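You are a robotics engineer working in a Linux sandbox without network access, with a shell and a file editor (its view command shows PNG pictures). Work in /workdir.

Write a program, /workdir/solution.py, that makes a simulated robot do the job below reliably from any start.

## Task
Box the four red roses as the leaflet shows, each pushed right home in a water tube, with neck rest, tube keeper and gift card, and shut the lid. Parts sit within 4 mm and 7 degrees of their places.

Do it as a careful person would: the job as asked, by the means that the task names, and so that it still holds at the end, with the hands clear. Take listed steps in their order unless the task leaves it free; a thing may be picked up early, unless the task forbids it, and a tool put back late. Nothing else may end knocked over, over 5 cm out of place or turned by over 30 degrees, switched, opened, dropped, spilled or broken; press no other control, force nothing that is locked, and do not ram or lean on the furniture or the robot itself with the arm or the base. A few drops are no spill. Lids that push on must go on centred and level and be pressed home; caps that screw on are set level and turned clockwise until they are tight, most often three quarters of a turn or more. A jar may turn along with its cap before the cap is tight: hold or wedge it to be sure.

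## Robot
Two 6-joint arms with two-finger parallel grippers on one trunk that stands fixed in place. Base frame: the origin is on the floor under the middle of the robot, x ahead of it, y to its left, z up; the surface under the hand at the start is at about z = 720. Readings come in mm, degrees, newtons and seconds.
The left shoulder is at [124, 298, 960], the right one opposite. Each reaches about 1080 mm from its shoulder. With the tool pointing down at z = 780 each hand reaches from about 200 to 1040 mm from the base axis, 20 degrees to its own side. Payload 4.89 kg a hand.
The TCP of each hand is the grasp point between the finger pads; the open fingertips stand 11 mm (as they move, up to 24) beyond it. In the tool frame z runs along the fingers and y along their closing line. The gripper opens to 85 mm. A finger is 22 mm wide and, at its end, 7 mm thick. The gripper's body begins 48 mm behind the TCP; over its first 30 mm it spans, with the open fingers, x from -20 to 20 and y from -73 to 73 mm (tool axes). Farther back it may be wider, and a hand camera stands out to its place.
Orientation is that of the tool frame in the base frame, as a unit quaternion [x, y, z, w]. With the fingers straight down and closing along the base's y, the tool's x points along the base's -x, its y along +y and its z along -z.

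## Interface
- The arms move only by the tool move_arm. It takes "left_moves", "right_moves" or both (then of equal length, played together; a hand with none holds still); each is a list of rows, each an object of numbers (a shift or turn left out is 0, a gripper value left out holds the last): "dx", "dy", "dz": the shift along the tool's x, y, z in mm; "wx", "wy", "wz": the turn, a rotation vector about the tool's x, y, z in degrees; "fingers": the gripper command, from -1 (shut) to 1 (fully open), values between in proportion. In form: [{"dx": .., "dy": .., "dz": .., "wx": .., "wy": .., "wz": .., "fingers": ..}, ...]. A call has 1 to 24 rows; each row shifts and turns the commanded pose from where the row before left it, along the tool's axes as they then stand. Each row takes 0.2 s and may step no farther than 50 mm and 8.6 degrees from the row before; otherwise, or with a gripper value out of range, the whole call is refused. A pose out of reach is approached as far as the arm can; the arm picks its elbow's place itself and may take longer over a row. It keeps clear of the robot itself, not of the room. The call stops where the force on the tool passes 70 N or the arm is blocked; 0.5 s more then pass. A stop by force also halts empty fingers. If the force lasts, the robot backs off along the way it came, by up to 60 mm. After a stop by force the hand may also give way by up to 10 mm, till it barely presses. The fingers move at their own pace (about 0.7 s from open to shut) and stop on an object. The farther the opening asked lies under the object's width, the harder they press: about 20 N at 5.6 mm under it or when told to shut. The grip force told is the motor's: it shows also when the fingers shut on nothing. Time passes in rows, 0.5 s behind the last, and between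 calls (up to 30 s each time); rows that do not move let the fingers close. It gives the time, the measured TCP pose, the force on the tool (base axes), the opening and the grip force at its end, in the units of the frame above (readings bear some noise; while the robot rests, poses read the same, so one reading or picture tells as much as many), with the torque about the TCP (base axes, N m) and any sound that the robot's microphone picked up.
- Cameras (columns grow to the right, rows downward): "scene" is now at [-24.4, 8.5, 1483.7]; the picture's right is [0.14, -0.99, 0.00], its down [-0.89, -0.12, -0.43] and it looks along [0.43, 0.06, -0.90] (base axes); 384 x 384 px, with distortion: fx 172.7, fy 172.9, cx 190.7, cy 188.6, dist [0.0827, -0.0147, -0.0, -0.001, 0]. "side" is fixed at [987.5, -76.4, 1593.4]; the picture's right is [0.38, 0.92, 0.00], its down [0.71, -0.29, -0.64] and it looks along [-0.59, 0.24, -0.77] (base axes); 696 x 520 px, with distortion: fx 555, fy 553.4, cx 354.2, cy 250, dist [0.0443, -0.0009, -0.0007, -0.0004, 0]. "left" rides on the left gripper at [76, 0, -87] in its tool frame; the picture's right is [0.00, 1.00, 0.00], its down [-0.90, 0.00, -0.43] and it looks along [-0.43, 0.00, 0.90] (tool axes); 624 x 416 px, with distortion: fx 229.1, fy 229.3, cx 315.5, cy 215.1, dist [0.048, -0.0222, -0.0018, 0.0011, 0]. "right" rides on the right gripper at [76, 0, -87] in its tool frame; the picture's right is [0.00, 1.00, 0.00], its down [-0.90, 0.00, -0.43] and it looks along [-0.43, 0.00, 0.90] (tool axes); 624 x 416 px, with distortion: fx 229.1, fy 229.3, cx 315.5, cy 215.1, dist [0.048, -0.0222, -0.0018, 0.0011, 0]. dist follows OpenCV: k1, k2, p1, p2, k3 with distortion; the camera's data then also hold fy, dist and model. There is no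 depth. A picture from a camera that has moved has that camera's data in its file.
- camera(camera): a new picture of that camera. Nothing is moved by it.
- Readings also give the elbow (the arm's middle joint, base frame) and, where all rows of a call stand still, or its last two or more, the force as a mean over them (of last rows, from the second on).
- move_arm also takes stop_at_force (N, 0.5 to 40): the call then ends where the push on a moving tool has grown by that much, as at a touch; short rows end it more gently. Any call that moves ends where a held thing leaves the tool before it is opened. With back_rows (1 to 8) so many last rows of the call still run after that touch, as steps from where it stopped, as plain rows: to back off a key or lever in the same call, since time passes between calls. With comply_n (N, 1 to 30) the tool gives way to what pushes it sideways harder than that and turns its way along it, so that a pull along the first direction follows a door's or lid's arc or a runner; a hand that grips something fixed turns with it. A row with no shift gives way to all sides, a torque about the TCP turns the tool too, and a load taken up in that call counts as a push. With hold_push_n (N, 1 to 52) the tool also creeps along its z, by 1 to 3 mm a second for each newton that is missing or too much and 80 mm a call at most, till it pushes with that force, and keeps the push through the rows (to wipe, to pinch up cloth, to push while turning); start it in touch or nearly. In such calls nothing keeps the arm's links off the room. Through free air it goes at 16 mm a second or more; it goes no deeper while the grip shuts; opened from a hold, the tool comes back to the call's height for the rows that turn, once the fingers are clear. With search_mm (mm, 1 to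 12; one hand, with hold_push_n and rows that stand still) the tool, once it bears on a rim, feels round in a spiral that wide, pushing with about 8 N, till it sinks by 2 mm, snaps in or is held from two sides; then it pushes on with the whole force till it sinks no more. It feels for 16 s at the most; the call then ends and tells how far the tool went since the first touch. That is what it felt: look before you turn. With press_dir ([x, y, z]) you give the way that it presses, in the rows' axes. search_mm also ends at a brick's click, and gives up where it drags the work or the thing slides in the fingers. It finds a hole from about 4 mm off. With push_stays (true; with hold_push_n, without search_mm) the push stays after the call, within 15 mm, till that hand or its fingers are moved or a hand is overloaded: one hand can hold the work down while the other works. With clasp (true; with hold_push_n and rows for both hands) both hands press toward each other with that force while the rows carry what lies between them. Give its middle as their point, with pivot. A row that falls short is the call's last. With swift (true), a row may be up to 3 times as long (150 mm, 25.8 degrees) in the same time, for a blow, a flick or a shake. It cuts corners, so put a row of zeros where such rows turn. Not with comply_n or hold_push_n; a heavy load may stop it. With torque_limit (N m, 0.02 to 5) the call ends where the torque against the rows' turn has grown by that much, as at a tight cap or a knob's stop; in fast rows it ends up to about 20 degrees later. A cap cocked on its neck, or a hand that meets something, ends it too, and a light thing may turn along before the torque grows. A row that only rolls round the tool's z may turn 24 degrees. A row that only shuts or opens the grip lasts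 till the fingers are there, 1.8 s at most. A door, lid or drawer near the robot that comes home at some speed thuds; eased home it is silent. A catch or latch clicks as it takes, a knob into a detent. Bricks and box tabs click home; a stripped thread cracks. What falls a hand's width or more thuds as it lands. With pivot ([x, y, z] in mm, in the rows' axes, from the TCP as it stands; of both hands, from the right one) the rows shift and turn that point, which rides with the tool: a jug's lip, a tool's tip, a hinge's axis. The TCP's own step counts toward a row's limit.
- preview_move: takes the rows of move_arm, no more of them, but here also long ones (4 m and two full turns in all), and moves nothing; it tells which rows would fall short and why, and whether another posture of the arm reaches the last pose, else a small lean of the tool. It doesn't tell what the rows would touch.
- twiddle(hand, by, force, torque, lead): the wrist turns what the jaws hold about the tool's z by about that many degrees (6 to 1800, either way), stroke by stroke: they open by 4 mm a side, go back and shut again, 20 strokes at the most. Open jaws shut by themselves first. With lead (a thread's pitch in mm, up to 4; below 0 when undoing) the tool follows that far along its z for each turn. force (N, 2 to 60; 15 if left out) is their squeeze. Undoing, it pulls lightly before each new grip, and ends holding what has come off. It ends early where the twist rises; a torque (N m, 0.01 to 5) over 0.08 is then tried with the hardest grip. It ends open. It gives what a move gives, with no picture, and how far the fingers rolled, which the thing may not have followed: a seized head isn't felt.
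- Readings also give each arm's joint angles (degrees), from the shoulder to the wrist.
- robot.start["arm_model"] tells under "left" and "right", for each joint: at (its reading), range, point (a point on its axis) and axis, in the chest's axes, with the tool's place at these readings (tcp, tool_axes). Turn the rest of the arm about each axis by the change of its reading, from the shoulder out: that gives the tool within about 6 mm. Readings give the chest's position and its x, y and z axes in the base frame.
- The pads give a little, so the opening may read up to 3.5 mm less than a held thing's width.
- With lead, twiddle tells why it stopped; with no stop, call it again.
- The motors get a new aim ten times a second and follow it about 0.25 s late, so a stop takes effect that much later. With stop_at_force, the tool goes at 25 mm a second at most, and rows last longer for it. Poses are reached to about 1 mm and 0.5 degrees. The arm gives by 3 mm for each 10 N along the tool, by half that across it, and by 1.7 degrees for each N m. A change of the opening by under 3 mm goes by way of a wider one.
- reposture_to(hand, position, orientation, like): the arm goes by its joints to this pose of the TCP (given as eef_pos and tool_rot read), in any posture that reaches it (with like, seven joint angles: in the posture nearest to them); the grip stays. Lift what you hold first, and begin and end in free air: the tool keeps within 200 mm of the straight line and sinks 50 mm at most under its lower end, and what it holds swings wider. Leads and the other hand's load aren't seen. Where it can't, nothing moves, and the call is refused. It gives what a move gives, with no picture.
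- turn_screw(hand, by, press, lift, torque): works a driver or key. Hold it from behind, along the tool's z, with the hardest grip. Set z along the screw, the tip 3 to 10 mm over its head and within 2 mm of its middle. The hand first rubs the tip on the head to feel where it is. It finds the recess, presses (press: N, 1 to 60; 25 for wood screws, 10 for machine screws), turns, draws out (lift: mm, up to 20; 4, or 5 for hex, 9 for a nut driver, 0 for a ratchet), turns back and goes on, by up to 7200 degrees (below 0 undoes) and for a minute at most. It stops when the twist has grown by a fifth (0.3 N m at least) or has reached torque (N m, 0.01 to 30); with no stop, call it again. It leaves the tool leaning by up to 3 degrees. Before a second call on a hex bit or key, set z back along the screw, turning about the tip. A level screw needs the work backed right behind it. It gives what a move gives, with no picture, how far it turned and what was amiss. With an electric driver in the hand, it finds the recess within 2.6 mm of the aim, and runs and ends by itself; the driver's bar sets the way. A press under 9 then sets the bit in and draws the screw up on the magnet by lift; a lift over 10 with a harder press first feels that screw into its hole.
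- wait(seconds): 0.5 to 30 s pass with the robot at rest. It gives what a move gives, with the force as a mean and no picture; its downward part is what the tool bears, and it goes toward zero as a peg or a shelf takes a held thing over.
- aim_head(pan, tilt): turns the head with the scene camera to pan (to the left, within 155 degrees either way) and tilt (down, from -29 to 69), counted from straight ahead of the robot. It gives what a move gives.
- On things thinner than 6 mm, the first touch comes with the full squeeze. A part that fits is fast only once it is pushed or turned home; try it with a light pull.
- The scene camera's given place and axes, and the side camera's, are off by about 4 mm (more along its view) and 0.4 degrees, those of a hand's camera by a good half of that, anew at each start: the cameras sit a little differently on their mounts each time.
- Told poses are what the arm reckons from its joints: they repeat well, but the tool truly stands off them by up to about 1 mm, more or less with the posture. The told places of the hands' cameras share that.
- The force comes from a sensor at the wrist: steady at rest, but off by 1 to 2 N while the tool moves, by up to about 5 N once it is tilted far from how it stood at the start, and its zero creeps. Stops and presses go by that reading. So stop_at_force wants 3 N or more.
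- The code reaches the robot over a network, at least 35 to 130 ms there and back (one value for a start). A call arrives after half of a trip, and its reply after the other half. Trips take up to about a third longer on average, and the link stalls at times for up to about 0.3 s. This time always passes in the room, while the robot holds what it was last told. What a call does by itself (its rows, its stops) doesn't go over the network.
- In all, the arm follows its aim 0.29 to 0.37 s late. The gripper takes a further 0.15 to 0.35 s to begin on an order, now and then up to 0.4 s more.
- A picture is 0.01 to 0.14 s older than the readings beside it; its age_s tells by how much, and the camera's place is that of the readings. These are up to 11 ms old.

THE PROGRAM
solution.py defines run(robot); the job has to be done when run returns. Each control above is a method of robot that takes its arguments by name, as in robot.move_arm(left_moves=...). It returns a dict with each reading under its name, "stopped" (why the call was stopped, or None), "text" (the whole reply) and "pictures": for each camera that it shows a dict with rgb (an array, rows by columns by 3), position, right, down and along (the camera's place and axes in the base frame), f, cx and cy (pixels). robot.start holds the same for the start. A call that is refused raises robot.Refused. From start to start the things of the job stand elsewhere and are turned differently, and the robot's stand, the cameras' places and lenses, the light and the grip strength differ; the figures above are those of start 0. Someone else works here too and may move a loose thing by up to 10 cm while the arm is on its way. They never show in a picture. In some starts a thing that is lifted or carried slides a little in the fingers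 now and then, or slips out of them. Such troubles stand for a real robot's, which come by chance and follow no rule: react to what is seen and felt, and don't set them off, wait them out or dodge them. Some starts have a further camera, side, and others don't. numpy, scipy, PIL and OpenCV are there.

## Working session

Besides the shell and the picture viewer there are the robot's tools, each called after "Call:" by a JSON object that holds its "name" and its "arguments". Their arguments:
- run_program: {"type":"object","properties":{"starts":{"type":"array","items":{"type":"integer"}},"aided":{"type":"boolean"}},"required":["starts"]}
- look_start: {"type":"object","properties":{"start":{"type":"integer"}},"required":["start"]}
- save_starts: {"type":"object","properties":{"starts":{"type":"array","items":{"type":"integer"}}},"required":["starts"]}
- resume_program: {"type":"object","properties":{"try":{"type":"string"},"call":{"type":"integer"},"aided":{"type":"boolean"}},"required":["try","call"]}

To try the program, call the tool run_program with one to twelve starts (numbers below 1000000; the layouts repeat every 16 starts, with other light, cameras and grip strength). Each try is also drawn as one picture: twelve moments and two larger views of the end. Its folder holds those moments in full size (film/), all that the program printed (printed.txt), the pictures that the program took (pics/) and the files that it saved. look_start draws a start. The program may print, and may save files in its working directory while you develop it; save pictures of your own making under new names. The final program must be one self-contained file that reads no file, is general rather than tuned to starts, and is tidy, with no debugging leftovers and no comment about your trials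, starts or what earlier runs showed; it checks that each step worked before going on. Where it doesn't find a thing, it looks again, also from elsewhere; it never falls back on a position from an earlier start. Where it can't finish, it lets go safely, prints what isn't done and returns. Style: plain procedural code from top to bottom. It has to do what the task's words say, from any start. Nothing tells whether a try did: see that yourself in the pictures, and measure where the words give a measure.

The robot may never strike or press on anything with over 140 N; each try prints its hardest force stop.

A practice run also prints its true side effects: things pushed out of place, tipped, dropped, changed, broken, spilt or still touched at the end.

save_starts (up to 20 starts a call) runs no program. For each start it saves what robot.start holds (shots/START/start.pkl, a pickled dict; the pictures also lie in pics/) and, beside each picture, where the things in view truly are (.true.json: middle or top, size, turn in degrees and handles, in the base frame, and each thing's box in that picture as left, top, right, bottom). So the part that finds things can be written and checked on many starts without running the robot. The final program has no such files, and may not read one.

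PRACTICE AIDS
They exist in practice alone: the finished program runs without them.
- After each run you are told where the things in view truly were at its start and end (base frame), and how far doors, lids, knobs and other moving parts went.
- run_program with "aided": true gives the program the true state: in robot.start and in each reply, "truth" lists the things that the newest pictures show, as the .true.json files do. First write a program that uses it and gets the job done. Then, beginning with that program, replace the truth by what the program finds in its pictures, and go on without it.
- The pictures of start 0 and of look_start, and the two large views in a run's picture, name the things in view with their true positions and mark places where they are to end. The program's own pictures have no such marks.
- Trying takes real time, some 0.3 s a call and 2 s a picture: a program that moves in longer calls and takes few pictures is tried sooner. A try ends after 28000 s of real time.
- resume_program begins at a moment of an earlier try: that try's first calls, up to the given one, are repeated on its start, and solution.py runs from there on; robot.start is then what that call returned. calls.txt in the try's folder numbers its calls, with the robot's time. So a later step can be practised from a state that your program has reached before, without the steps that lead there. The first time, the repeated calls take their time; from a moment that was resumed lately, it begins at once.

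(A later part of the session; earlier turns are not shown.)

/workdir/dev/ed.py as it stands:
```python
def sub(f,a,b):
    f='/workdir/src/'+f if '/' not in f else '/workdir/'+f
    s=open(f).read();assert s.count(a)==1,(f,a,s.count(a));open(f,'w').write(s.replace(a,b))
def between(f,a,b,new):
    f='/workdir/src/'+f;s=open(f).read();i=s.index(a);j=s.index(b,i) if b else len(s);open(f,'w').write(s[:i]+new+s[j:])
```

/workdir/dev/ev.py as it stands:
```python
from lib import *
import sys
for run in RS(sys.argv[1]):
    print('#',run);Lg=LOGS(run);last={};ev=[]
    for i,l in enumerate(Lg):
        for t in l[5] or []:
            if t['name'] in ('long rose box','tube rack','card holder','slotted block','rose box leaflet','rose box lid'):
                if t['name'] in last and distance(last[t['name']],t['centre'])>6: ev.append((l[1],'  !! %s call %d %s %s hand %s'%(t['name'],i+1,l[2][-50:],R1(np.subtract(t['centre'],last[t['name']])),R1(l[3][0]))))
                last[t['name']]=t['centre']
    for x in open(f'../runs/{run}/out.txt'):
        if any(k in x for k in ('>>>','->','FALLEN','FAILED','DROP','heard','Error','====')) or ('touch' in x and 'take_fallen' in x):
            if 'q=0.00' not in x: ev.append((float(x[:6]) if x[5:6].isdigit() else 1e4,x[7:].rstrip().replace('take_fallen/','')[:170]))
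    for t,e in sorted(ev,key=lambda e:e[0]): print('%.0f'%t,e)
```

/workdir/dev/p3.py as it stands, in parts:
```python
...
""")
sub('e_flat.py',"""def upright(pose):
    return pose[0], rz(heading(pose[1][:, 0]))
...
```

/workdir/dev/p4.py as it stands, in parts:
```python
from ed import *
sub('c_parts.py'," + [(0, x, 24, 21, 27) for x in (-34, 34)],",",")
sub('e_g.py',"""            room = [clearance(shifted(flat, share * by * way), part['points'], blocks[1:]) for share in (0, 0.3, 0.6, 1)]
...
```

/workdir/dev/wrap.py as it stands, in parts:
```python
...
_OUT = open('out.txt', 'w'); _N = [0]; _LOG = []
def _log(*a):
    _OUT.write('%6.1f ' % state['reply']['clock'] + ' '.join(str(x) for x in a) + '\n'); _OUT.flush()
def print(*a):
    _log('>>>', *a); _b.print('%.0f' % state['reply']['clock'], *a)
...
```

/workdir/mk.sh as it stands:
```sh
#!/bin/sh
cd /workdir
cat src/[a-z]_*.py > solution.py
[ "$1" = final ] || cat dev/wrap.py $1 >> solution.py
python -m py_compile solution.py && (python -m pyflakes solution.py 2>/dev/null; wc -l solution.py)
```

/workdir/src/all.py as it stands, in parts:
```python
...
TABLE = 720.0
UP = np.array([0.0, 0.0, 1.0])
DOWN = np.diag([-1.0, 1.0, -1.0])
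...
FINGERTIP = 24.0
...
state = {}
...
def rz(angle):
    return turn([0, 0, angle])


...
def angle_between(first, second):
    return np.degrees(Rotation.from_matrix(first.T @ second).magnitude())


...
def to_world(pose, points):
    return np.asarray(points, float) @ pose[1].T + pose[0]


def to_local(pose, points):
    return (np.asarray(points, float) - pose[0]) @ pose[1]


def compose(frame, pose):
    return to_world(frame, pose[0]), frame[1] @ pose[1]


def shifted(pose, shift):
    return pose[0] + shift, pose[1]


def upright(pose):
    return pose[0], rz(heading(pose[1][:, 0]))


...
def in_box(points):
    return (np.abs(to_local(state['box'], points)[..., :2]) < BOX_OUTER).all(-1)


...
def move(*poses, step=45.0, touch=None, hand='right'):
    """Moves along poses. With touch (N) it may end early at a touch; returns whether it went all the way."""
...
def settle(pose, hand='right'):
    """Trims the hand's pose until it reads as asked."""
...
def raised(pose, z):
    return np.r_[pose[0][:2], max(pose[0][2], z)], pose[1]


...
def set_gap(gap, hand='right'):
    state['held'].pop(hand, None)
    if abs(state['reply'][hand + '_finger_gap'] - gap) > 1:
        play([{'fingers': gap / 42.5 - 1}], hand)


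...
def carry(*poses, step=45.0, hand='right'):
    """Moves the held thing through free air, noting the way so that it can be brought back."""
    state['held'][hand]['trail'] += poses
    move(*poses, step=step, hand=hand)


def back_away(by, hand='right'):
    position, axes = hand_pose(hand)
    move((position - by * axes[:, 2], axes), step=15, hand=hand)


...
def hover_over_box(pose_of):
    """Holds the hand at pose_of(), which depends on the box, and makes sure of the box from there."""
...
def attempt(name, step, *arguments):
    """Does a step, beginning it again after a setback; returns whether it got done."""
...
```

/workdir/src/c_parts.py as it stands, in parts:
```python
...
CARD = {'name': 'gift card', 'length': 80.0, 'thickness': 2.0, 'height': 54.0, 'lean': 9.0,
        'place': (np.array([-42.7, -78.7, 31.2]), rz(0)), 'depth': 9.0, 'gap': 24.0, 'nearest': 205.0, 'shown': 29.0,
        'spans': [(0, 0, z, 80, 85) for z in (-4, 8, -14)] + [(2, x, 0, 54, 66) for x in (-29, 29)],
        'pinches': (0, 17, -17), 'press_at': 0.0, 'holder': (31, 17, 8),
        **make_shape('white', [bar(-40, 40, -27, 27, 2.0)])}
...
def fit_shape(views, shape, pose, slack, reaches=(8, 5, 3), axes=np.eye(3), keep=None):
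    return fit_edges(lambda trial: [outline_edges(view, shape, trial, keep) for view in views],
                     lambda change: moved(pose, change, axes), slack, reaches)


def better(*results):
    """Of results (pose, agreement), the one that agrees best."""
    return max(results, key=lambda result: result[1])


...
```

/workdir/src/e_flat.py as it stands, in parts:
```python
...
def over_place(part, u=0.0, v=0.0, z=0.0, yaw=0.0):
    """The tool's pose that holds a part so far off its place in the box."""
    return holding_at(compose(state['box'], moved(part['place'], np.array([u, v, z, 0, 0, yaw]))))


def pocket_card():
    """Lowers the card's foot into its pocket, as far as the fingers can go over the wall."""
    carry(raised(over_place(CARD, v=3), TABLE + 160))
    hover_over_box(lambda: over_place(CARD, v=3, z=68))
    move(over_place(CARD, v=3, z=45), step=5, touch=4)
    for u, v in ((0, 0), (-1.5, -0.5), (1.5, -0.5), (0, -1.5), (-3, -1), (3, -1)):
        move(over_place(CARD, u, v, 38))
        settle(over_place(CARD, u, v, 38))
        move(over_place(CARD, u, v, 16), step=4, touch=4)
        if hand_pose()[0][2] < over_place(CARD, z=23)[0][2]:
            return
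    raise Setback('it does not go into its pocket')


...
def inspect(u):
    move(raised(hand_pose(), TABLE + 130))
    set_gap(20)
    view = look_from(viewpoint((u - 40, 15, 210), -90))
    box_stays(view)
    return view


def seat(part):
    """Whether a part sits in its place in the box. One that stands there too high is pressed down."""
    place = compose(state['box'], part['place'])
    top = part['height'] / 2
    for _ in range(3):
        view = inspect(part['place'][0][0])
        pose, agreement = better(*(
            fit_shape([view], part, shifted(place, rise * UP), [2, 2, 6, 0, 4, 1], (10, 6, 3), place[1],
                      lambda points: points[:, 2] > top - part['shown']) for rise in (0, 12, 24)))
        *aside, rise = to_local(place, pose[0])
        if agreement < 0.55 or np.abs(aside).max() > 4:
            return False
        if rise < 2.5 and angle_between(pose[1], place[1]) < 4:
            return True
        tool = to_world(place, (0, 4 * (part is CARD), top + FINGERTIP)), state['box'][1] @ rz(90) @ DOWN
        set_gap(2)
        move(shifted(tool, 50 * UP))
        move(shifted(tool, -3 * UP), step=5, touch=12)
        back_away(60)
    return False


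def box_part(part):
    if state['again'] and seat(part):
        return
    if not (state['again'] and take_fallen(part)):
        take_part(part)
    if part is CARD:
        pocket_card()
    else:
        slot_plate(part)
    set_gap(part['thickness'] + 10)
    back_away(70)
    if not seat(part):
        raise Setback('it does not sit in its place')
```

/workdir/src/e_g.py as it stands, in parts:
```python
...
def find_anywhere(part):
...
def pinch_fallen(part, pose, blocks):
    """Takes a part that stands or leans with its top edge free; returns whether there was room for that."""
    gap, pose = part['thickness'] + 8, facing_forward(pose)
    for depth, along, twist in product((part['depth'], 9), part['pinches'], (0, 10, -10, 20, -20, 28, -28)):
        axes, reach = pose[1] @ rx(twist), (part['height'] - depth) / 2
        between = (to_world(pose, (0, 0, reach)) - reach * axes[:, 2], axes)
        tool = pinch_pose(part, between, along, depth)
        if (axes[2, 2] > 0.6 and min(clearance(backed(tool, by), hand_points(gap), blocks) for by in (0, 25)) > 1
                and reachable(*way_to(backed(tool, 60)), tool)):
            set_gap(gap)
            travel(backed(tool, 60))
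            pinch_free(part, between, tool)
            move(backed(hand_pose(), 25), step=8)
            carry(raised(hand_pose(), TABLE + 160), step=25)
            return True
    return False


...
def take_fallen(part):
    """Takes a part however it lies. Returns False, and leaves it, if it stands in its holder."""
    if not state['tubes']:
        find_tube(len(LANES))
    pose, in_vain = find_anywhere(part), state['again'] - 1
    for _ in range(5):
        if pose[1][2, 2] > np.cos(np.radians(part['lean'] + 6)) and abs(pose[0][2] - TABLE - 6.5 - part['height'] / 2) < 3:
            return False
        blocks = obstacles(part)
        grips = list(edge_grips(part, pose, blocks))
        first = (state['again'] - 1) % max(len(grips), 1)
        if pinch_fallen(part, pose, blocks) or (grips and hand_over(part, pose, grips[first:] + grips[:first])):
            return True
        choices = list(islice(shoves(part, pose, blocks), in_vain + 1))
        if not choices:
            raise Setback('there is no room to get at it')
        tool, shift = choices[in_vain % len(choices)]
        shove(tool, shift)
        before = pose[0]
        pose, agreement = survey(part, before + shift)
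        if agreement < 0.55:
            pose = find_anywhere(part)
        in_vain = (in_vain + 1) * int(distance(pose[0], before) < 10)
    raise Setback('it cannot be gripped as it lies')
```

```bash
cd /workdir/dev; cat > e1.py <<'E'
from ed import *
sub('e_flat.py','''    for u, v in ((0, 0), (-1.5, -0.5), (1.5, -0.5), (0, -1.5), (-3, -1), (3, -1)):
''','''    for u, v in ((0.7, 0), (2.2, -0.5), (-0.8, -0.5), (0.7, -1.5), (3.7, -0.5), (-2.3, -0.5), (0.7, 1.2), (5.2, 0), (-3.8, 0)):
''')
sub('e_flat.py','over_place(CARD, z=23)','over_place(CARD, z=17.8)')
between('e_flat.py','def seat(part):','def box_part','''def near_place(part):
    """The pose of a part that stands at its place in the box, however high; None if it is not there."""
    place = compose(state['box'], part['place'])
    view = inspect(part['place'][0][0])
    pose, agreement = better(*(
        fit_shape([view], part, shifted(place, rise * UP), [2, 2, 6, 0, 4, 1], (10, 6, 3), place[1],
                  lambda points: points[:, 2] > part['height'] / 2 - part['shown']) for rise in (0, 12, 24)))
    return pose if agreement > 0.55 and np.abs(to_local(place, pose[0])[:2]).max() < 6 else None


def seat(part):
    """Whether a part sits in its place in the box. One that stands there too high is pressed down."""
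    for last in (False, False, True):
        pose, place = near_place(part), compose(state['box'], part['place'])
        if not pose:
            return False
        *aside, rise = to_local(place, pose[0])
        if np.abs(aside).max() < 4 and rise < 2.5 and angle_between(pose[1], place[1]) < 4:
            return True
        if not last:
            tool = to_world(place, (0, 4 * (part is CARD), part['height'] / 2 + FINGERTIP)), upright(place)[1] @ DOWN
            tool = tool[0], state['box'][1] @ rz(90) @ DOWN
            set_gap(2)
            move(shifted(tool, 50 * UP))
            move(shifted(tool, -3 * UP), step=5, touch=12)
            back_away(60)
    return False


''')
sub('e_flat.py','''            tool = to_world(place, (0, 4 * (part is CARD), part['height'] / 2 + FINGERTIP)), upright(place)[1] @ DOWN
            tool = tool[0], state['box'][1] @ rz(90) @ DOWN
''','''            top = to_world(place, (0, 4 * (part is CARD), part['height'] / 2))
            tool = top + FINGERTIP * UP, state['box'][1] @ rz(90) @ DOWN
''')
sub('c_parts.py',"'pinches': (0, 17, -17),","'pinches': (0, 17, -17, 31, -31),")
sub('e_g.py',"product((part['depth'], 9), part['pinches']","product((part['depth'], 9, 5), part['pinches']")
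sub('e_g.py',"pose, in_vain = find_anywhere(part), state['again'] - 1","pose, in_vain = near_place(part) or find_anywhere(part), state['again'] - 1")
sub('e_g.py','''        if pose[1][2, 2] > np.cos(np.radians(part['lean'] + 6)) and abs(pose[0][2] - TABLE - 6.5 - part['height'] / 2) < 3:
            return False''','''        if (pose[1][2, 2] > np.cos(np.radians(part['lean'] + 6)) and not in_box(pose[0])
                and abs(pose[0][2] - TABLE - 6.5 - part['height'] / 2) < 3):
            return False''')
E
python e1.py
cat > drop3.py <<'E'

# ---- card released on the pocket's edge
import random as _rnd
_pc = pocket_card; _D = {'n': 0}
def pocket_card():
    _D['n'] += 1
    if _D['n'] > 1: return _pc()
    u, v = _rnd.choice(((-2.2, 0), (2.8, 0), (-3, 0), (3.5, 0), (0.7, 3), (0.7, 4.5)))
    _log('BAD RELEASE', u, v)
    carry(raised(over_place(CARD, v=3), TABLE + 160))
    hover_over_box(lambda: over_place(CARD, v=3, z=68))
    move(over_place(CARD, v=3, z=45), step=5, touch=4)
    move(over_place(CARD, u, v, 38)); settle(over_place(CARD, u, v, 38))
    move(over_place(CARD, u, v, 16), step=4, touch=4)
def run(robot):
    state.update(robot=robot, reply=robot.start, mount={}, white={}, held={}, homes={}, done=[], tips=[], tubes=[], left_out=True, calibrated=False, box_moved=False, snapped=False, again=False)
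    _rnd.seed(int(robot.start['pictures']['scene']['rgb'].sum()))
    attempt('box', find_box)
    try: print('OK' if attempt('gift card', box_part, CARD) else 'FAILED')
    except Exception: _OUT.write(_tb.format_exc()); _OUT.flush()
    _pk.dump(_LOG, open('log.pkl', 'wb'))
GOES = 3
E
cd ..; ./mk.sh dev/drop3.py
```

```text
1688 solution.py
```

Call:
{"name": "run_program", "arguments": {"starts": [0,1,2,5,7,9,12,13], "aided": true}}

```text
start 0: the program ran to its end; ended at 282 s after 171 calls; force stops 0; side effects: none; picture: runs/028_start0/film.png
truly, at the start (base frame, mm): long rose box middle [368.0, 111.0, 752.0], turned -91.0 degrees; neck rest middle [187.0, 182.0, 745.0], turned -99.0 degrees; tube keeper middle [222.0, 177.0, 753.0], turned -99.0 degrees; gift card middle [182.0, 23.0, 753.0], turned -81.0 degrees; water tube middle [264.0, 358.0, 766.0], turned -83.0 degrees; water tube middle [310.0, 363.0, 766.0], turned -83.0 degrees; water tube middle [356.0, 368.0, 766.0], turned -83.0 degrees; water tube middle [401.0, 373.0, 766.0], turned -83.0 degrees; long red rose middle [332.0, -114.0, 733.0], turned 0.0 degrees; short red rose middle [297.0, -157.0, 734.0], turned 0.0 degrees; long red rose middle [332.0, -200.0, 733.0], turned 0.0 degrees; short red rose middle [297.0, -243.0, 734.0], turned 0.0 degrees; rose box leaflet middle [638.0, 80.0, 853.0], turned -95.0 degrees; rose box lid middle [486.0, 109.0, 863.0], turned to 112.0 degrees (shut 0.0, open 112.0); tube rack middle [333.0, 366.0, 738.0], turned -83.0 degrees
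truly, at the end (base frame, mm): long rose box middle [369.0, 111.0, 752.0], turned -91.0 degrees; neck rest middle [187.0, 182.0, 745.0], turned -99.0 degrees; tube keeper middle [222.0, 177.0, 753.0], turned -99.0 degrees; gift card middle [290.0, 153.0, 760.0], turned -91.0 degrees; water tube middle [264.0, 358.0, 766.0], turned -83.0 degrees; water tube middle [310.0, 363.0, 766.0], turned -83.0 degrees; water tube middle [356.0, 368.0, 766.0], turned -83.0 degrees; water tube middle [401.0, 373.0, 766.0], turned -83.0 degrees; long red rose middle [332.0, -114.0, 733.0], turned 0.0 degrees; short red rose middle [297.0, -157.0, 734.0], turned 0.0 degrees; long red rose middle [332.0, -200.0, 733.0], turned 0.0 degrees; short red rose middle [297.0, -243.0, 734.0], turned 0.0 degrees; rose box lid middle [486.0, 109.0, 863.0], turned to 112.0 degrees (shut 0.0, open 112.0); slotted block middle [205.0, 180.0, 729.0], turned -99.0 degrees; card holder middle [206.0, 22.0, 728.0], turned -81.0 degrees; tube rack middle [333.0, 366.0, 738.0], turned -83.0 degrees
truly, parts that move: rose box lid turns from 0 (shut) to 112 (open) degrees: 112 at the start, 112 to 112 on the way, 112 at the end
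135 gift card: it does not sit in its place.
209 gift card: the fingers did not close on it.
279 gift card: the fingers did not close on it.
282 FAILED

start 1: the program ran to its end; ended at 125 s after 84 calls; force stops 0; side effects: none; picture: runs/028_start1/film.png
truly, at the start (base frame, mm): long rose box middle [374.0, -19.0, 752.0], turned -91.0 degrees; neck rest middle [205.0, 29.0, 745.0], turned -78.0 degrees; tube keeper middle [240.0, 37.0, 753.0], turned -78.0 degrees; gift card middle [225.0, -107.0, 753.0], turned -112.0 degrees; water tube middle [257.0, 213.0, 766.0], turned -85.0 degrees; water tube middle [303.0, 217.0, 766.0], turned -85.0 degrees; water tube middle [349.0, 221.0, 766.0], turned -85.0 degrees; water tube middle [395.0, 225.0, 766.0], turned -85.0 degrees; long red rose middle [332.0, -264.0, 733.0], turned 0.0 degrees; short red rose middle [297.0, -307.0, 734.0], turned 0.0 degrees; long red rose middle [332.0, -350.0, 733.0], turned 0.0 degrees; short red rose middle [297.0, -393.0, 734.0], turned 0.0 degrees; rose box lid middle [491.0, -21.0, 863.0], turned to 112.0 degrees (shut 0.0, open 112.0); rose box leaflet middle [627.0, -139.0, 853.0], turned -88.0 degrees; tube rack middle [326.0, 219.0, 738.0], turned -85.0 degrees; satin reel middle [818.0, 115.0, 733.0], turned -180.0 degrees
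truly, at the end (base frame, mm): long rose box middle [374.0, -19.0, 752.0], turned -91.0 degrees; neck rest middle [205.0, 29.0, 745.0], turned -78.0 degrees; tube keeper middle [240.0, 37.0, 753.0], turned -78.0 degrees; gift card middle [295.0, 22.0, 771.0], turned -91.0 degrees; water tube middle [257.0, 213.0, 766.0], turned -85.0 degrees; water tube middle [303.0, 217.0, 766.0], turned -85.0 degrees; water tube middle [349.0, 221.0, 766.0], turned -85.0 degrees; water tube middle [395.0, 225.0, 766.0], turned -85.0 degrees; long red rose middle [332.0, -264.0, 733.0], turned 0.0 degrees; short red rose middle [297.0, -307.0, 734.0], turned 0.0 degrees; long red rose middle [332.0, -350.0, 733.0], turned 0.0 degrees; short red rose middle [297.0, -393.0, 734.0], turned 0.0 degrees; rose box lid middle [491.0, -21.0, 863.0], turned to 112.0 degrees (shut 0.0, open 112.0); slotted block middle [223.0, 33.0, 729.0], turned -78.0 degrees; card holder middle [229.0, -108.0, 728.0], turned -112.0 degrees; tube rack middle [326.0, 219.0, 738.0], turned -85.0 degrees
truly, parts that move: rose box lid turns from 0 (shut) to 112 (open) degrees: 112 at the start, 112 to 112 on the way, 112 at the end
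88 gift card: the arm could not get there.
105 gift card: the arm could not get there.
122 gift card: the arm could not get there.
125 FAILED

start 2: the program ran to its end; ended at 338 s after 215 calls; force stops 0; side effects: none; picture: runs/028_start2/film.png
truly, at the start (base frame, mm): long rose box middle [528.0, 11.0, 752.0], turned -88.0 degrees; neck rest middle [324.0, 166.0, 745.0], turned -101.0 degrees; tube keeper middle [359.0, 159.0, 753.0], turned -101.0 degrees; gift card middle [318.0, -49.0, 753.0], turned -96.0 degrees; water tube middle [443.0, 270.0, 766.0], turned -98.0 degrees; water tube middle [488.0, 264.0, 766.0], turned -98.0 degrees; water tube middle [534.0, 257.0, 766.0], turned -98.0 degrees; water tube middle [580.0, 251.0, 766.0], turned -98.0 degrees; long red rose middle [482.0, -214.0, 733.0], turned 0.0 degrees; short red rose middle [447.0, -257.0, 734.0], turned 0.0 degrees; long red rose middle [482.0, -300.0, 733.0], turned 0.0 degrees; short red rose middle [446.0, -343.0, 734.0], turned 0.0 degrees; tube rack middle [511.0, 260.0, 738.0], turned -98.0 degrees; rose box lid middle [646.0, 15.0, 863.0], turned to 112.0 degrees (shut 0.0, open 112.0); rose box leaflet middle [793.0, -121.0, 853.0], turned -92.0 degrees; slotted block middle [341.0, 163.0, 729.0], turned -101.0 degrees
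truly, at the end (base frame, mm): long rose box middle [529.0, 11.0, 752.0], turned -88.0 degrees; neck rest middle [324.0, 166.0, 745.0], turned -101.0 degrees; tube keeper middle [359.0, 159.0, 753.0], turned -101.0 degrees; gift card middle [535.0, 55.0, 725.0], turned -89.0 degrees; water tube middle [443.0, 270.0, 766.0], turned -98.0 degrees; water tube middle [488.0, 264.0, 766.0], turned -98.0 degrees; water tube middle [534.0, 257.0, 766.0], turned -98.0 degrees; water tube middle [580.0, 251.0, 766.0], turned -98.0 degrees; long red rose middle [482.0, -214.0, 733.0], turned 0.0 degrees; short red rose middle [447.0, -257.0, 734.0], turned 0.0 degrees; long red rose middle [482.0, -300.0, 733.0], turned 0.0 degrees; short red rose middle [446.0, -343.0, 734.0], turned 0.0 degrees; rose box lid middle [646.0, 15.0, 863.0], turned to 112.0 degrees (shut 0.0, open 112.0); slotted block middle [341.0, 163.0, 729.0], turned -101.0 degrees; tube rack middle [511.0, 260.0, 738.0], turned -98.0 degrees; card holder middle [321.0, -50.0, 728.0], turned -96.0 degrees
truly, parts that move: rose box lid turns from 0 (shut) to 112 (open) degrees: 112 at the start, 112 to 112 on the way, 112 at the end
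83 gift card: it does not sit in its place.
249 gift card: the fingers did not close on it.
326 gift card: there is no room to get at it.
338 FAILED

start 5: the program ran to its end; ended at 201 s after 125 calls; force stops 0; side effects: none; picture: runs/028_start5/film.png
truly, at the start (base frame, mm): long rose box middle [401.0, 111.0, 752.0], turned -90.0 degrees; neck rest middle [235.0, 224.0, 745.0], turned -87.0 degrees; tube keeper middle [271.0, 225.0, 753.0], turned -87.0 degrees; gift card middle [241.0, -31.0, 753.0], turned -97.0 degrees; water tube middle [328.0, 352.0, 766.0], turned -88.0 degrees; water tube middle [374.0, 354.0, 766.0], turned -88.0 degrees; water tube middle [420.0, 355.0, 766.0], turned -88.0 degrees; water tube middle [466.0, 357.0, 766.0], turned -88.0 degrees; long red rose middle [382.0, -114.0, 733.0], turned 0.0 degrees; short red rose middle [347.0, -157.0, 734.0], turned 0.0 degrees; long red rose middle [382.0, -200.0, 733.0], turned 0.0 degrees; short red rose middle [347.0, -243.0, 734.0], turned 0.0 degrees; rose box leaflet middle [616.0, 180.0, 853.0], turned -91.0 degrees; rose box lid middle [518.0, 112.0, 863.0], turned to 112.0 degrees (shut 0.0, open 112.0); tube rack middle [397.0, 355.0, 738.0], turned -88.0 degrees; satin reel middle [880.0, 355.0, 733.0], turned 180.0 degrees
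truly, at the end (base frame, mm): long rose box middle [395.0, 112.0, 752.0], turned -89.0 degrees; neck rest middle [235.0, 224.0, 745.0], turned -87.0 degrees; tube keeper middle [271.0, 225.0, 753.0], turned -87.0 degrees; gift card middle [318.0, 156.0, 760.0], turned -89.0 degrees; water tube middle [328.0, 352.0, 766.0], turned -88.0 degrees; water tube middle [374.0, 354.0, 766.0], turned -88.0 degrees; water tube middle [420.0, 355.0, 766.0], turned -88.0 degrees; water tube middle [466.0, 357.0, 766.0], turned -88.0 degrees; long red rose middle [382.0, -114.0, 733.0], turned 0.0 degrees; short red rose middle [347.0, -157.0, 734.0], turned 0.0 degrees; long red rose middle [382.0, -200.0, 733.0], turned 0.0 degrees; short red rose middle [347.0, -243.0, 734.0], turned 0.0 degrees; rose box lid middle [513.0, 113.0, 863.0], turned to 112.0 degrees (shut 0.0, open 112.0); rose box leaflet middle [616.0, 180.0, 853.0], turned -91.0 degrees; slotted block middle [253.0, 224.0, 729.0], turned -87.0 degrees; card holder middle [244.0, -32.0, 728.0], turned -96.0 degrees
truly, parts that move: rose box lid turns from 0 (shut) to 112 (open) degrees: 112 at the start, 112 to 112 on the way, 112 at the end
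109 gift card: it does not sit in its place.
185 gift card: the fingers did not close on it.
198 gift card: the box has moved.
201 FAILED

start 7: the program ran to its end; ended at 124 s after 77 calls; force stops 0; side effects: none; picture: runs/028_start7/film.png
truly, at the start (base frame, mm): long rose box middle [461.0, 58.0, 752.0], turned -90.0 degrees; neck rest middle [273.0, 115.0, 745.0], turned -95.0 degrees; tube keeper middle [308.0, 112.0, 753.0], turned -95.0 degrees; gift card middle [303.0, -31.0, 753.0], turned -105.0 degrees; water tube middle [361.0, 304.0, 766.0], turned -85.0 degrees; water tube middle [407.0, 307.0, 766.0], turned -85.0 degrees; water tube middle [453.0, 311.0, 766.0], turned -85.0 degrees; water tube middle [499.0, 314.0, 766.0], turned -85.0 degrees; long red rose middle [382.0, -164.0, 733.0], turned 0.0 degrees; short red rose middle [347.0, -207.0, 734.0], turned 0.0 degrees; long red rose middle [382.0, -250.0, 733.0], turned 0.0 degrees; short red rose middle [347.0, -293.0, 734.0], turned 0.0 degrees; satin reel middle [880.0, 305.0, 733.0], turned 180.0 degrees; rose box lid middle [578.0, 59.0, 863.0], turned to 112.0 degrees (shut 0.0, open 112.0); satin reel middle [868.0, 215.0, 733.0], turned 180.0 degrees; rose box leaflet middle [706.0, 70.0, 853.0], turned -86.0 degrees
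truly, at the end (base frame, mm): long rose box middle [461.0, 58.0, 752.0], turned -90.0 degrees; neck rest middle [273.0, 115.0, 745.0], turned -95.0 degrees; tube keeper middle [308.0, 112.0, 753.0], turned -95.0 degrees; gift card middle [382.0, 100.0, 771.0], turned -90.0 degrees; water tube middle [361.0, 304.0, 766.0], turned -85.0 degrees; water tube middle [407.0, 307.0, 766.0], turned -85.0 degrees; water tube middle [453.0, 311.0, 766.0], turned -85.0 degrees; water tube middle [499.0, 314.0, 766.0], turned -85.0 degrees; long red rose middle [382.0, -164.0, 733.0], turned 0.0 degrees; short red rose middle [347.0, -207.0, 734.0], turned 0.0 degrees; long red rose middle [382.0, -250.0, 733.0], turned 0.0 degrees; short red rose middle [347.0, -293.0, 734.0], turned 0.0 degrees; rose box lid middle [578.0, 59.0, 863.0], turned to 112.0 degrees (shut 0.0, open 112.0); slotted block middle [290.0, 114.0, 729.0], turned -95.0 degrees; card holder middle [306.0, -31.0, 728.0], turned -105.0 degrees; tube rack middle [430.0, 309.0, 738.0], turned -85.0 degrees
truly, parts that move: rose box lid turns from 0 (shut) to 112 (open) degrees: 112 at the start, 112 to 112 on the way, 112 at the end
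84 gift card: the arm could not get there.
103 gift card: the arm could not get there.
122 gift card: the arm could not get there.
124 FAILED

start 9: the program ran to its end; ended at 76 s after 51 calls; force stops 0; side effects: none; picture: runs/028_start9/film.png
truly, at the start (base frame, mm): long rose box middle [446.0, 21.0, 752.0], turned -94.0 degrees; neck rest middle [252.0, 192.0, 745.0], turned -91.0 degrees; tube keeper middle [288.0, 192.0, 753.0], turned -91.0 degrees; gift card middle [246.0, -77.0, 753.0], turned -108.0 degrees; water tube middle [351.0, 257.0, 766.0], turned -85.0 degrees; water tube middle [397.0, 261.0, 766.0], turned -85.0 degrees; water tube middle [443.0, 265.0, 766.0], turned -85.0 degrees; water tube middle [528.0, 250.0, 758.0], turned -158.0 degrees; long red rose middle [382.0, -214.0, 733.0], turned 0.0 degrees; short red rose middle [347.0, -257.0, 734.0], turned 0.0 degrees; long red rose middle [382.0, -300.0, 733.0], turned 0.0 degrees; short red rose middle [346.0, -343.0, 734.0], turned 0.0 degrees; rose box lid middle [563.0, 12.0, 863.0], turned to 112.0 degrees (shut 0.0, open 112.0); tube rack middle [420.0, 263.0, 738.0], turned -85.0 degrees; rose box leaflet middle [697.0, -58.0, 853.0], turned -87.0 degrees; slotted block middle [270.0, 192.0, 729.0], turned -91.0 degrees
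truly, at the end (base frame, mm): long rose box middle [446.0, 21.0, 752.0], turned -94.0 degrees; neck rest middle [252.0, 192.0, 745.0], turned -91.0 degrees; tube keeper middle [288.0, 192.0, 753.0], turned -91.0 degrees; gift card middle [370.0, 69.0, 751.0], turned -95.0 degrees; water tube middle [351.0, 257.0, 766.0], turned -85.0 degrees; water tube middle [397.0, 261.0, 766.0], turned -85.0 degrees; water tube middle [443.0, 265.0, 766.0], turned -85.0 degrees; water tube middle [528.0, 250.0, 758.0], turned -158.0 degrees; long red rose middle [382.0, -214.0, 733.0], turned 0.0 degrees; short red rose middle [347.0, -257.0, 734.0], turned 0.0 degrees; long red rose middle [382.0, -300.0, 733.0], turned 0.0 degrees; short red rose middle [346.0, -343.0, 734.0], turned 0.0 degrees; rose box lid middle [563.0, 12.0, 863.0], turned to 112.0 degrees (shut 0.0, open 112.0); rose box leaflet middle [697.0, -58.0, 853.0], turned -87.0 degrees; tube rack middle [420.0, 263.0, 738.0], turned -85.0 degrees; card holder middle [248.0, -77.0, 728.0], turned -108.0 degrees
truly, parts that move: rose box lid turns from 0 (shut) to 112 (open) degrees: 112 at the start, 112 to 112 on the way, 112 at the end
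76 OK

start 12: the program ran to its end; ended at 269 s after 162 calls; force stops 0; side effects: none; picture: runs/028_start12/film.png
truly, at the start (base frame, mm): long rose box middle [405.0, 67.0, 752.0], turned -94.0 degrees; neck rest middle [208.0, 168.0, 745.0], turned -94.0 degrees; tube keeper middle [243.0, 165.0, 753.0], turned -94.0 degrees; gift card middle [243.0, -12.0, 753.0], turned -122.0 degrees; water tube middle [299.0, 307.0, 766.0], turned -89.0 degrees; water tube middle [345.0, 308.0, 766.0], turned -89.0 degrees; water tube middle [391.0, 309.0, 766.0], turned -89.0 degrees; water tube middle [437.0, 309.0, 766.0], turned -89.0 degrees; long red rose middle [382.0, -164.0, 733.0], turned 0.0 degrees; short red rose middle [347.0, -207.0, 734.0], turned 0.0 degrees; long red rose middle [382.0, -250.0, 733.0], turned 0.0 degrees; short red rose middle [347.0, -293.0, 734.0], turned 0.0 degrees; rose box lid middle [522.0, 59.0, 863.0], turned to 112.0 degrees (shut 0.0, open 112.0); rose box leaflet middle [705.0, 74.0, 853.0], turned -95.0 degrees; tube rack middle [368.0, 308.0, 738.0], turned -89.0 degrees; satin reel middle [868.0, 125.0, 733.0], turned 180.0 degrees
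truly, at the end (base frame, mm): long rose box middle [408.0, 67.0, 752.0], turned -94.0 degrees; neck rest middle [208.0, 168.0, 745.0], turned -94.0 degrees; tube keeper middle [243.0, 165.0, 753.0], turned -94.0 degrees; gift card middle [331.0, 114.0, 761.0], turned -94.0 degrees; water tube middle [299.0, 307.0, 766.0], turned -89.0 degrees; water tube middle [345.0, 308.0, 766.0], turned -89.0 degrees; water tube middle [391.0, 309.0, 766.0], turned -89.0 degrees; water tube middle [437.0, 309.0, 766.0], turned -89.0 degrees; long red rose middle [382.0, -164.0, 733.0], turned 0.0 degrees; short red rose middle [347.0, -207.0, 734.0], turned 0.0 degrees; long red rose middle [382.0, -250.0, 733.0], turned 0.0 degrees; short red rose middle [347.0, -293.0, 734.0], turned 0.0 degrees; rose box lid middle [525.0, 60.0, 863.0], turned to 112.0 degrees (shut 0.0, open 112.0); slotted block middle [225.0, 166.0, 729.0], turned -94.0 degrees; card holder middle [246.0, -14.0, 728.0], turned -122.0 degrees; tube rack middle [368.0, 308.0, 738.0], turned -89.0 degrees
truly, parts that move: rose box lid turns from 0 (shut) to 112 (open) degrees: 112 at the start, 112 to 112 on the way, 112 at the end
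118 gift card: it does not sit in its place.
191 gift card: the fingers did not close on it.
266 gift card: the fingers did not close on it.
269 FAILED

start 13: the program ran to its end; ended at 383 s after 291 calls; force stops 0; side effects: none; picture: runs/028_start13/film.png
truly, at the start (base frame, mm): long rose box middle [421.0, -31.0, 752.0], turned -87.0 degrees; neck rest middle [251.0, 66.0, 745.0], turned -93.0 degrees; tube keeper middle [287.0, 64.0, 753.0], turned -93.0 degrees; gift card middle [246.0, -168.0, 753.0], turned -112.0 degrees; water tube middle [372.0, 229.0, 766.0], turned -95.0 degrees; water tube middle [418.0, 225.0, 766.0], turned -95.0 degrees; water tube middle [464.0, 221.0, 766.0], turned -95.0 degrees; water tube middle [510.0, 217.0, 766.0], turned -95.0 degrees; long red rose middle [332.0, -264.0, 733.0], turned 0.0 degrees; short red rose middle [297.0, -307.0, 734.0], turned 0.0 degrees; long red rose middle [332.0, -350.0, 733.0], turned 0.0 degrees; short red rose middle [297.0, -393.0, 734.0], turned 0.0 degrees; rose box lid middle [538.0, -24.0, 863.0], turned to 112.0 degrees (shut 0.0, open 112.0); tube rack middle [441.0, 223.0, 738.0], turned -95.0 degrees; rose box leaflet middle [652.0, -132.0, 853.0], turned -86.0 degrees; slotted block middle [269.0, 65.0, 729.0], turned -93.0 degrees
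truly, at the end (base frame, mm): long rose box middle [442.0, -32.0, 752.0], turned -89.0 degrees; neck rest middle [251.0, 66.0, 745.0], turned -93.0 degrees; tube keeper middle [287.0, 64.0, 753.0], turned -93.0 degrees; gift card middle [366.0, 8.0, 760.0], turned -91.0 degrees; water tube middle [372.0, 229.0, 766.0], turned -95.0 degrees; water tube middle [418.0, 225.0, 766.0], turned -95.0 degrees; water tube middle [464.0, 221.0, 766.0], turned -95.0 degrees; water tube middle [510.0, 217.0, 766.0], turned -95.0 degrees; long red rose middle [332.0, -264.0, 733.0], turned 0.0 degrees; short red rose middle [297.0, -307.0, 734.0], turned 0.0 degrees; long red rose middle [332.0, -350.0, 733.0], turned 0.0 degrees; short red rose middle [297.0, -393.0, 734.0], turned 0.0 degrees; tube rack middle [441.0, 223.0, 738.0], turned -95.0 degrees; rose box lid middle [559.0, -30.0, 863.0], turned to 112.0 degrees (shut 0.0, open 112.0); slotted block middle [269.0, 65.0, 729.0], turned -93.0 degrees; satin reel middle [830.0, 205.0, 733.0], turned -180.0 degrees
truly, parts that move: rose box lid turns from 0 (shut) to 112 (open) degrees: 112 at the start, 112 to 112 on the way, 112 at the end
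108 gift card: it does not sit in its place.
244 gift card: it is not in sight.
381 gift card: it is not in sight.
383 FAILED
```

```bash
cd /workdir; grep -A12 "BAD REL" runs/028_start1/out.txt | cut -c1-220; echo; grep -v "box_stays\|find_tubes" runs/028_start0/out.txt | sed -n '/BAD REL/,$p' | head -48 | cut -c1-170; echo;  grep -v "box_stays\|find_tubes" runs/028_start13/out.txt | sed -n '/BAD REL/,$p' | grep -v LOOK | head -40 | cut -c1-170; cd dev; python ev.py '028_start2'
```

```text
  54.2 BAD RELEASE 3.5 0
  61.8 LOOK 7 pocket_card/hover_over_box call 44
  61.8   fit pocket_card/hover_over_box/box_stays/fit_box q=0.91 d 0.0 0.0 0.0 a 0.0 @ 373.8 -19.7 720.0
  66.5   touch pocket_card left -0.8 0.5 -3.6 
  79.2 LOOK 8 seat/near_place/inspect call 55
  79.2   fit seat/near_place/inspect/box_stays/fit_box q=0.86 d -0.9 -0.1 0.0 a 0.1 @ 373.6 -18.8 720.0
  79.2   fit seat/near_place q=0.82 d 2.6 0.5 -7.7 a 0.4 @ 296.3 21.9 743.5
  79.2   fit seat/near_place q=0.96 d 2.5 -1.0 2.4 a 0.4 @ 294.8 22.0 765.6
  79.2   fit seat/near_place q=1.00 d 2.4 -1.4 -2.8 a 0.3 @ 294.4 22.1 772.4
  86.5   touch seat left -0.1 -0.1 -22.4 
  87.5   MOVE FAILED seat/back_away 300.0 24.3 881.6 at 300.8 24.9 832.8 stopped in row 3 (right hand): the held thing left the tool; the commanded pose is now the measured one []
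  87.5 >>> gift card: the arm could not get there.
  96.8 LOOK 9 seat/near_place/inspect call 66

  73.9 BAD RELEASE -2.2 0
  79.6 LOOK 8 pocket_card/hover_over_box call 52
  88.8   touch pocket_card left 0.3 0.4 -3.2 
 101.7 LOOK 9 seat/near_place/inspect call 67
 101.7   fit seat/near_place q=0.77 d 1.8 -0.6 9.9 a 13.6 @ 289.5 153.2 761.1
 101.7   fit seat/near_place q=1.00 d 3.2 -1.5 -3.7 a 14.4 @ 288.6 151.8 759.5
 101.7   fit seat/near_place q=0.62 d 4.6 1.1 -8.0 a 5.7 @ 291.2 150.4 767.2
 109.6   touch seat left -0.5 -0.6 -14.3 
 118.5 LOOK 10 seat/near_place/inspect call 76
 118.5   fit seat/near_place q=0.98 d 3.5 -2.1 7.0 a 13.9 @ 287.9 151.6 758.2
 118.5   fit seat/near_place q=1.00 d 3.2 -1.6 -4.2 a 14.2 @ 288.5 151.8 759.0
 118.5   fit seat/near_place q=0.60 d 4.5 0.9 -8.5 a 5.8 @ 290.9 150.5 766.7
 126.4   touch seat left -0.3 -0.3 -14.4 
 135.0 LOOK 11 seat/near_place/inspect call 85
 135.0   fit seat/near_place q=1.00 d 3.7 -2.0 7.3 a 13.8 @ 288.0 151.4 758.5
 135.0   fit seat/near_place q=1.00 d 3.4 -1.5 -3.9 a 14.1 @ 288.6 151.6 759.3
 135.0   fit seat/near_place q=0.98 d 3.1 -0.9 -14.9 a 14.4 @ 289.2 151.9 760.3
 135.0 >>> gift card: it does not sit in its place.
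 141.5 LOOK 12 seat/near_place/inspect call 91
 141.5   fit seat/near_place q=0.88 d 3.1 -1.5 8.3 a 13.6 @ 288.6 152.0 759.5
 141.5   fit seat/near_place q=1.00 d 3.5 -1.5 -4.0 a 14.2 @ 288.5 151.6 759.2
 141.5   fit seat/near_place q=0.98 d 3.2 -0.9 -15.0 a 14.5 @ 289.2 151.9 760.2
 149.4   touch seat left -0.1 -0.0 -14.4 
 157.8 LOOK 13 seat/near_place/inspect call 100
 157.8   fit seat/near_place q=0.75 d 1.5 -0.3 10.0 a 13.3 @ 289.8 153.5 761.2
 157.8   fit seat/near_place q=0.96 d 3.5 -1.5 -4.3 a 14.2 @ 288.5 151.6 758.9
 157.8   fit seat/near_place q=0.96 d 3.1 -0.9 -15.3 a 14.6 @ 289.2 152.0 759.9
 165.6   touch seat left 0.0 -0.5 -14.5 
 174.2 LOOK 14 seat/near_place/inspect call 109
 174.2   fit seat/near_place q=1.00 d 3.5 -2.0 7.0 a 13.8 @ 288.1 151.5 758.2
 174.2   fit seat/near_place q=1.00 d 3.2 -1.4 -4.1 a 14.1 @ 288.6 151.8 759.1
 174.2   fit seat/near_place q=0.58 d 4.9 1.0 -8.5 a 5.9 @ 291.0 150.1 766.7
 182.4 LOOK 15 take_fallen/find_tube call 114
 190.5 LOOK 16 take_fallen/near_place/inspect call 119
 190.5   fit take_fallen/near_place q=1.00 d 3.4 -2.1 7.4 a 14.1 @ 288.0 151.7 758.6
 190.5   fit take_fallen/near_place q=1.00 d 2.7 -1.1 -3.0 a 14.8 @ 289.0 152.3 760.2
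 190.5   fit take_fallen/near_place q=0.56 d 4.2 1.1 -8.4 a 3.8 @ 291.2 150.9 766.8
 199.3   -> pinch_free
 209.0 >>> gift card: the fingers did not close on it.
 221.7 LOOK 17 seat/near_place/inspect call 134
 221.7   fit seat/near_place q=0.77 d 2.9 -1.3 8.2 a 14.3 @ 288.8 152.1 759.4
 221.7   fit seat/near_place q=0.96 d 3.2 -1.3 -3.8 a 14.3 @ 288.8 151.9 759.4
 221.7   fit seat/near_place q=0.96 d 2.8 -0.5 -14.6 a 14.7 @ 289.5 152.3 760.6
 229.8   touch seat left -0.8 -0.1 -14.6 
 238.6 LOOK 18 seat/near_place/inspect call 143
 238.6   fit seat/near_place q=0.98 d 3.2 -1.9 7.8 a 14.1 @ 288.2 151.9 759.0
 238.6   fit seat/near_place q=1.00 d 2.8 -1.3 -3.3 a 14.5 @ 288.8 152.3 759.9
 238.6   fit seat/near_place q=1.00 d 2.4 -0.6 -14.2 a 14.9 @ 289.5 152.7 761.0

  49.6 BAD RELEASE -3 0
  61.7   touch pocket_card left -0.5 -0.3 -3.8 
  75.2   fit seat/near_place q=0.81 d 1.1 0.9 6.6 a 14.1 @ 338.7 4.7 757.8
  75.2   fit seat/near_place q=0.92 d 1.2 1.3 -4.9 a 14.2 @ 339.1 4.7 758.3
  75.2   fit seat/near_place q=0.04 d 3.6 1.1 -3.1 a 2.1 @ 339.1 2.3 772.1
  83.1   touch seat left -0.7 -0.6 -14.5 
  92.0   fit seat/near_place q=0.85 d 1.6 0.9 5.6 a 13.5 @ 338.7 4.3 756.8
  92.0   fit seat/near_place q=0.85 d 1.4 1.5 -5.5 a 13.8 @ 339.4 4.5 757.7
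  92.0   fit seat/near_place q=0.02 d 3.6 0.3 -1.3 a 0.3 @ 338.3 2.2 773.9
  99.9   touch seat left -0.8 -0.4 -14.1 
 108.5   fit seat/near_place q=0.67 d 1.5 0.5 3.2 a 13.4 @ 338.3 4.3 754.4
 108.5   fit seat/near_place q=0.81 d 1.0 1.6 -7.0 a 13.7 @ 339.4 4.9 756.2
 108.5   fit seat/near_place q=0.02 d 3.7 0.3 -1.2 a 0.2 @ 338.3 2.1 774.0
 108.5 >>> gift card: it does not sit in its place.
 115.2   fit seat/near_place q=0.71 d 1.3 1.0 4.3 a 13.4 @ 338.8 4.5 755.5
 115.2   fit seat/near_place q=0.81 d 1.0 1.8 -6.5 a 13.8 @ 339.6 4.9 756.7
 115.2   fit seat/near_place q=0.02 d 3.7 0.3 -1.3 a 0.3 @ 338.3 2.1 773.9
 123.5   touch seat left -0.5 -0.3 -13.8 
 132.4   fit seat/near_place q=0.79 d 1.4 1.0 2.4 a 12.9 @ 338.8 4.5 753.6
 132.4   fit seat/near_place q=0.79 d 1.1 1.7 -8.5 a 13.2 @ 339.5 4.7 754.7
 132.4   fit seat/near_place q=0.00 d 0.6 0.0 -0.2 a 0.1 @ 337.8 5.2 775.0
 140.3   touch seat left -0.6 -0.5 -13.9 
 149.1   fit seat/near_place q=0.77 d 1.2 0.9 2.2 a 12.8 @ 338.7 4.6 753.4
 149.1   fit seat/near_place q=0.77 d 1.0 1.6 -8.7 a 13.2 @ 339.4 4.8 754.5
 149.1   fit seat/near_place q=0.00 d 0.6 0.0 -0.2 a 0.1 @ 337.8 5.2 775.0
 165.4   fit take_fallen/near_place q=0.77 d 1.5 1.0 2.1 a 13.0 @ 338.8 4.3 753.3
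 165.4   fit take_fallen/near_place q=0.77 d 1.4 1.7 -8.9 a 13.4 @ 339.5 4.5 754.3
 165.4   fit take_fallen/near_place q=0.00 d 0.6 0.0 -0.2 a 0.1 @ 337.8 5.2 775.0
 165.4   -> shove 339.3 -1.7 803.6 z 0.0 0.0 -10.0 by 24.9 1.7 0.0
 176.5   touch take_fallen/shove left -0.1 0.4 -16.9 
 193.0   FALLEN 3 q=0.00
 197.6   fit take_fallen/find_anywhere/find_standing q=0.93 d 2.0 2.4 0.0 a 0.3 @ 249.1 64.7 745.0
 197.6   fit take_fallen/find_anywhere/find_standing q=0.90 d 0.6 3.5 0.0 a 0.7 @ 285.3 63.4 753.0
 210.2   FALLEN 3 q=0.00
 214.3   FALLEN 1 q=0.00
 244.2 >>> gift card: it is not in sight.
 254.0   fit seat/near_place q=0.69 d 1.3 1.0 0.8 a 11.3 @ 338.9 4.5 752.0
 254.0   fit seat/near_place q=0.14 d 2.1 0.8 -4.7 a 7.0 @ 338.6 3.8 758.5
 254.0   fit seat/near_place q=0.00 d 0.0 0.0 0.0 a 0.0 @ 337.7 5.8 775.2
 262.3   touch seat left -0.4 -0.9 -14.0 
# 028_start2
0 ===== box
28 ===== gift card
83 >>> gift card: it does not sit in its place.
126   FALLEN 3 q=0.62 box -46.8 -40.1 14.0 tilt 117 yaw -88 | err -0.8 4.1 9.0 tilt 90
126   -> shove 487.2 57.1 758.0 z 0.0 0.0 -10.0 by 25.0 0.8 0.0
143   touch shove left -0.2 -0.7 -2.0
160   FALLEN 3 q=0.57 box -46.7 -21.5 -4.5 tilt 118 yaw -90 | err 1.8 3.6 -9.5 tilt 90
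160   -> shove 505.8 57.6 739.5 z 0.0 0.0 -10.0 by 25.0 0.8 0.0
175   touch shove left -0.4 -0.2 -20.3
192   FALLEN 3 q=0.55 box -46.6 -6.4 -4.1 tilt 120 yaw -89 | err 1.9 3.0 -9.1 tilt 90
192   -> shove 520.9 58.0 739.9 z 0.0 0.0 -10.0 by 25.0 0.8 0.0
208   touch shove left -0.3 -0.5 -20.2
218   FALLEN 1 q=0.61 box -48.4 6.7 5.2 tilt 90 yaw -89 | err 4.0 4.2 0.2 tilt 90
218   -> hand_over
244   touch hand_over/span_lying left -0.4 0.4 -8.0
249 >>> gift card: the fingers did not close on it.
293   FALLEN 3 q=0.57 box -48.6 -7.0 -3.9 tilt 118 yaw -90 | err 2.3 6.0 -8.9 tilt 90
293   -> shove 526.3 60.2 740.1 z 0.0 0.0 -10.0 by 25.0 0.8 0.0
309   touch shove left -0.7 -0.5 -20.0
326   FALLEN 3 q=0.55 box -45.6 11.0 -6.5 tilt 109 yaw -88 | err 3.3 2.6 -11.5 tilt 90
326 >>> gift card: there is no room to get at it.
338 >>> FAILED
```

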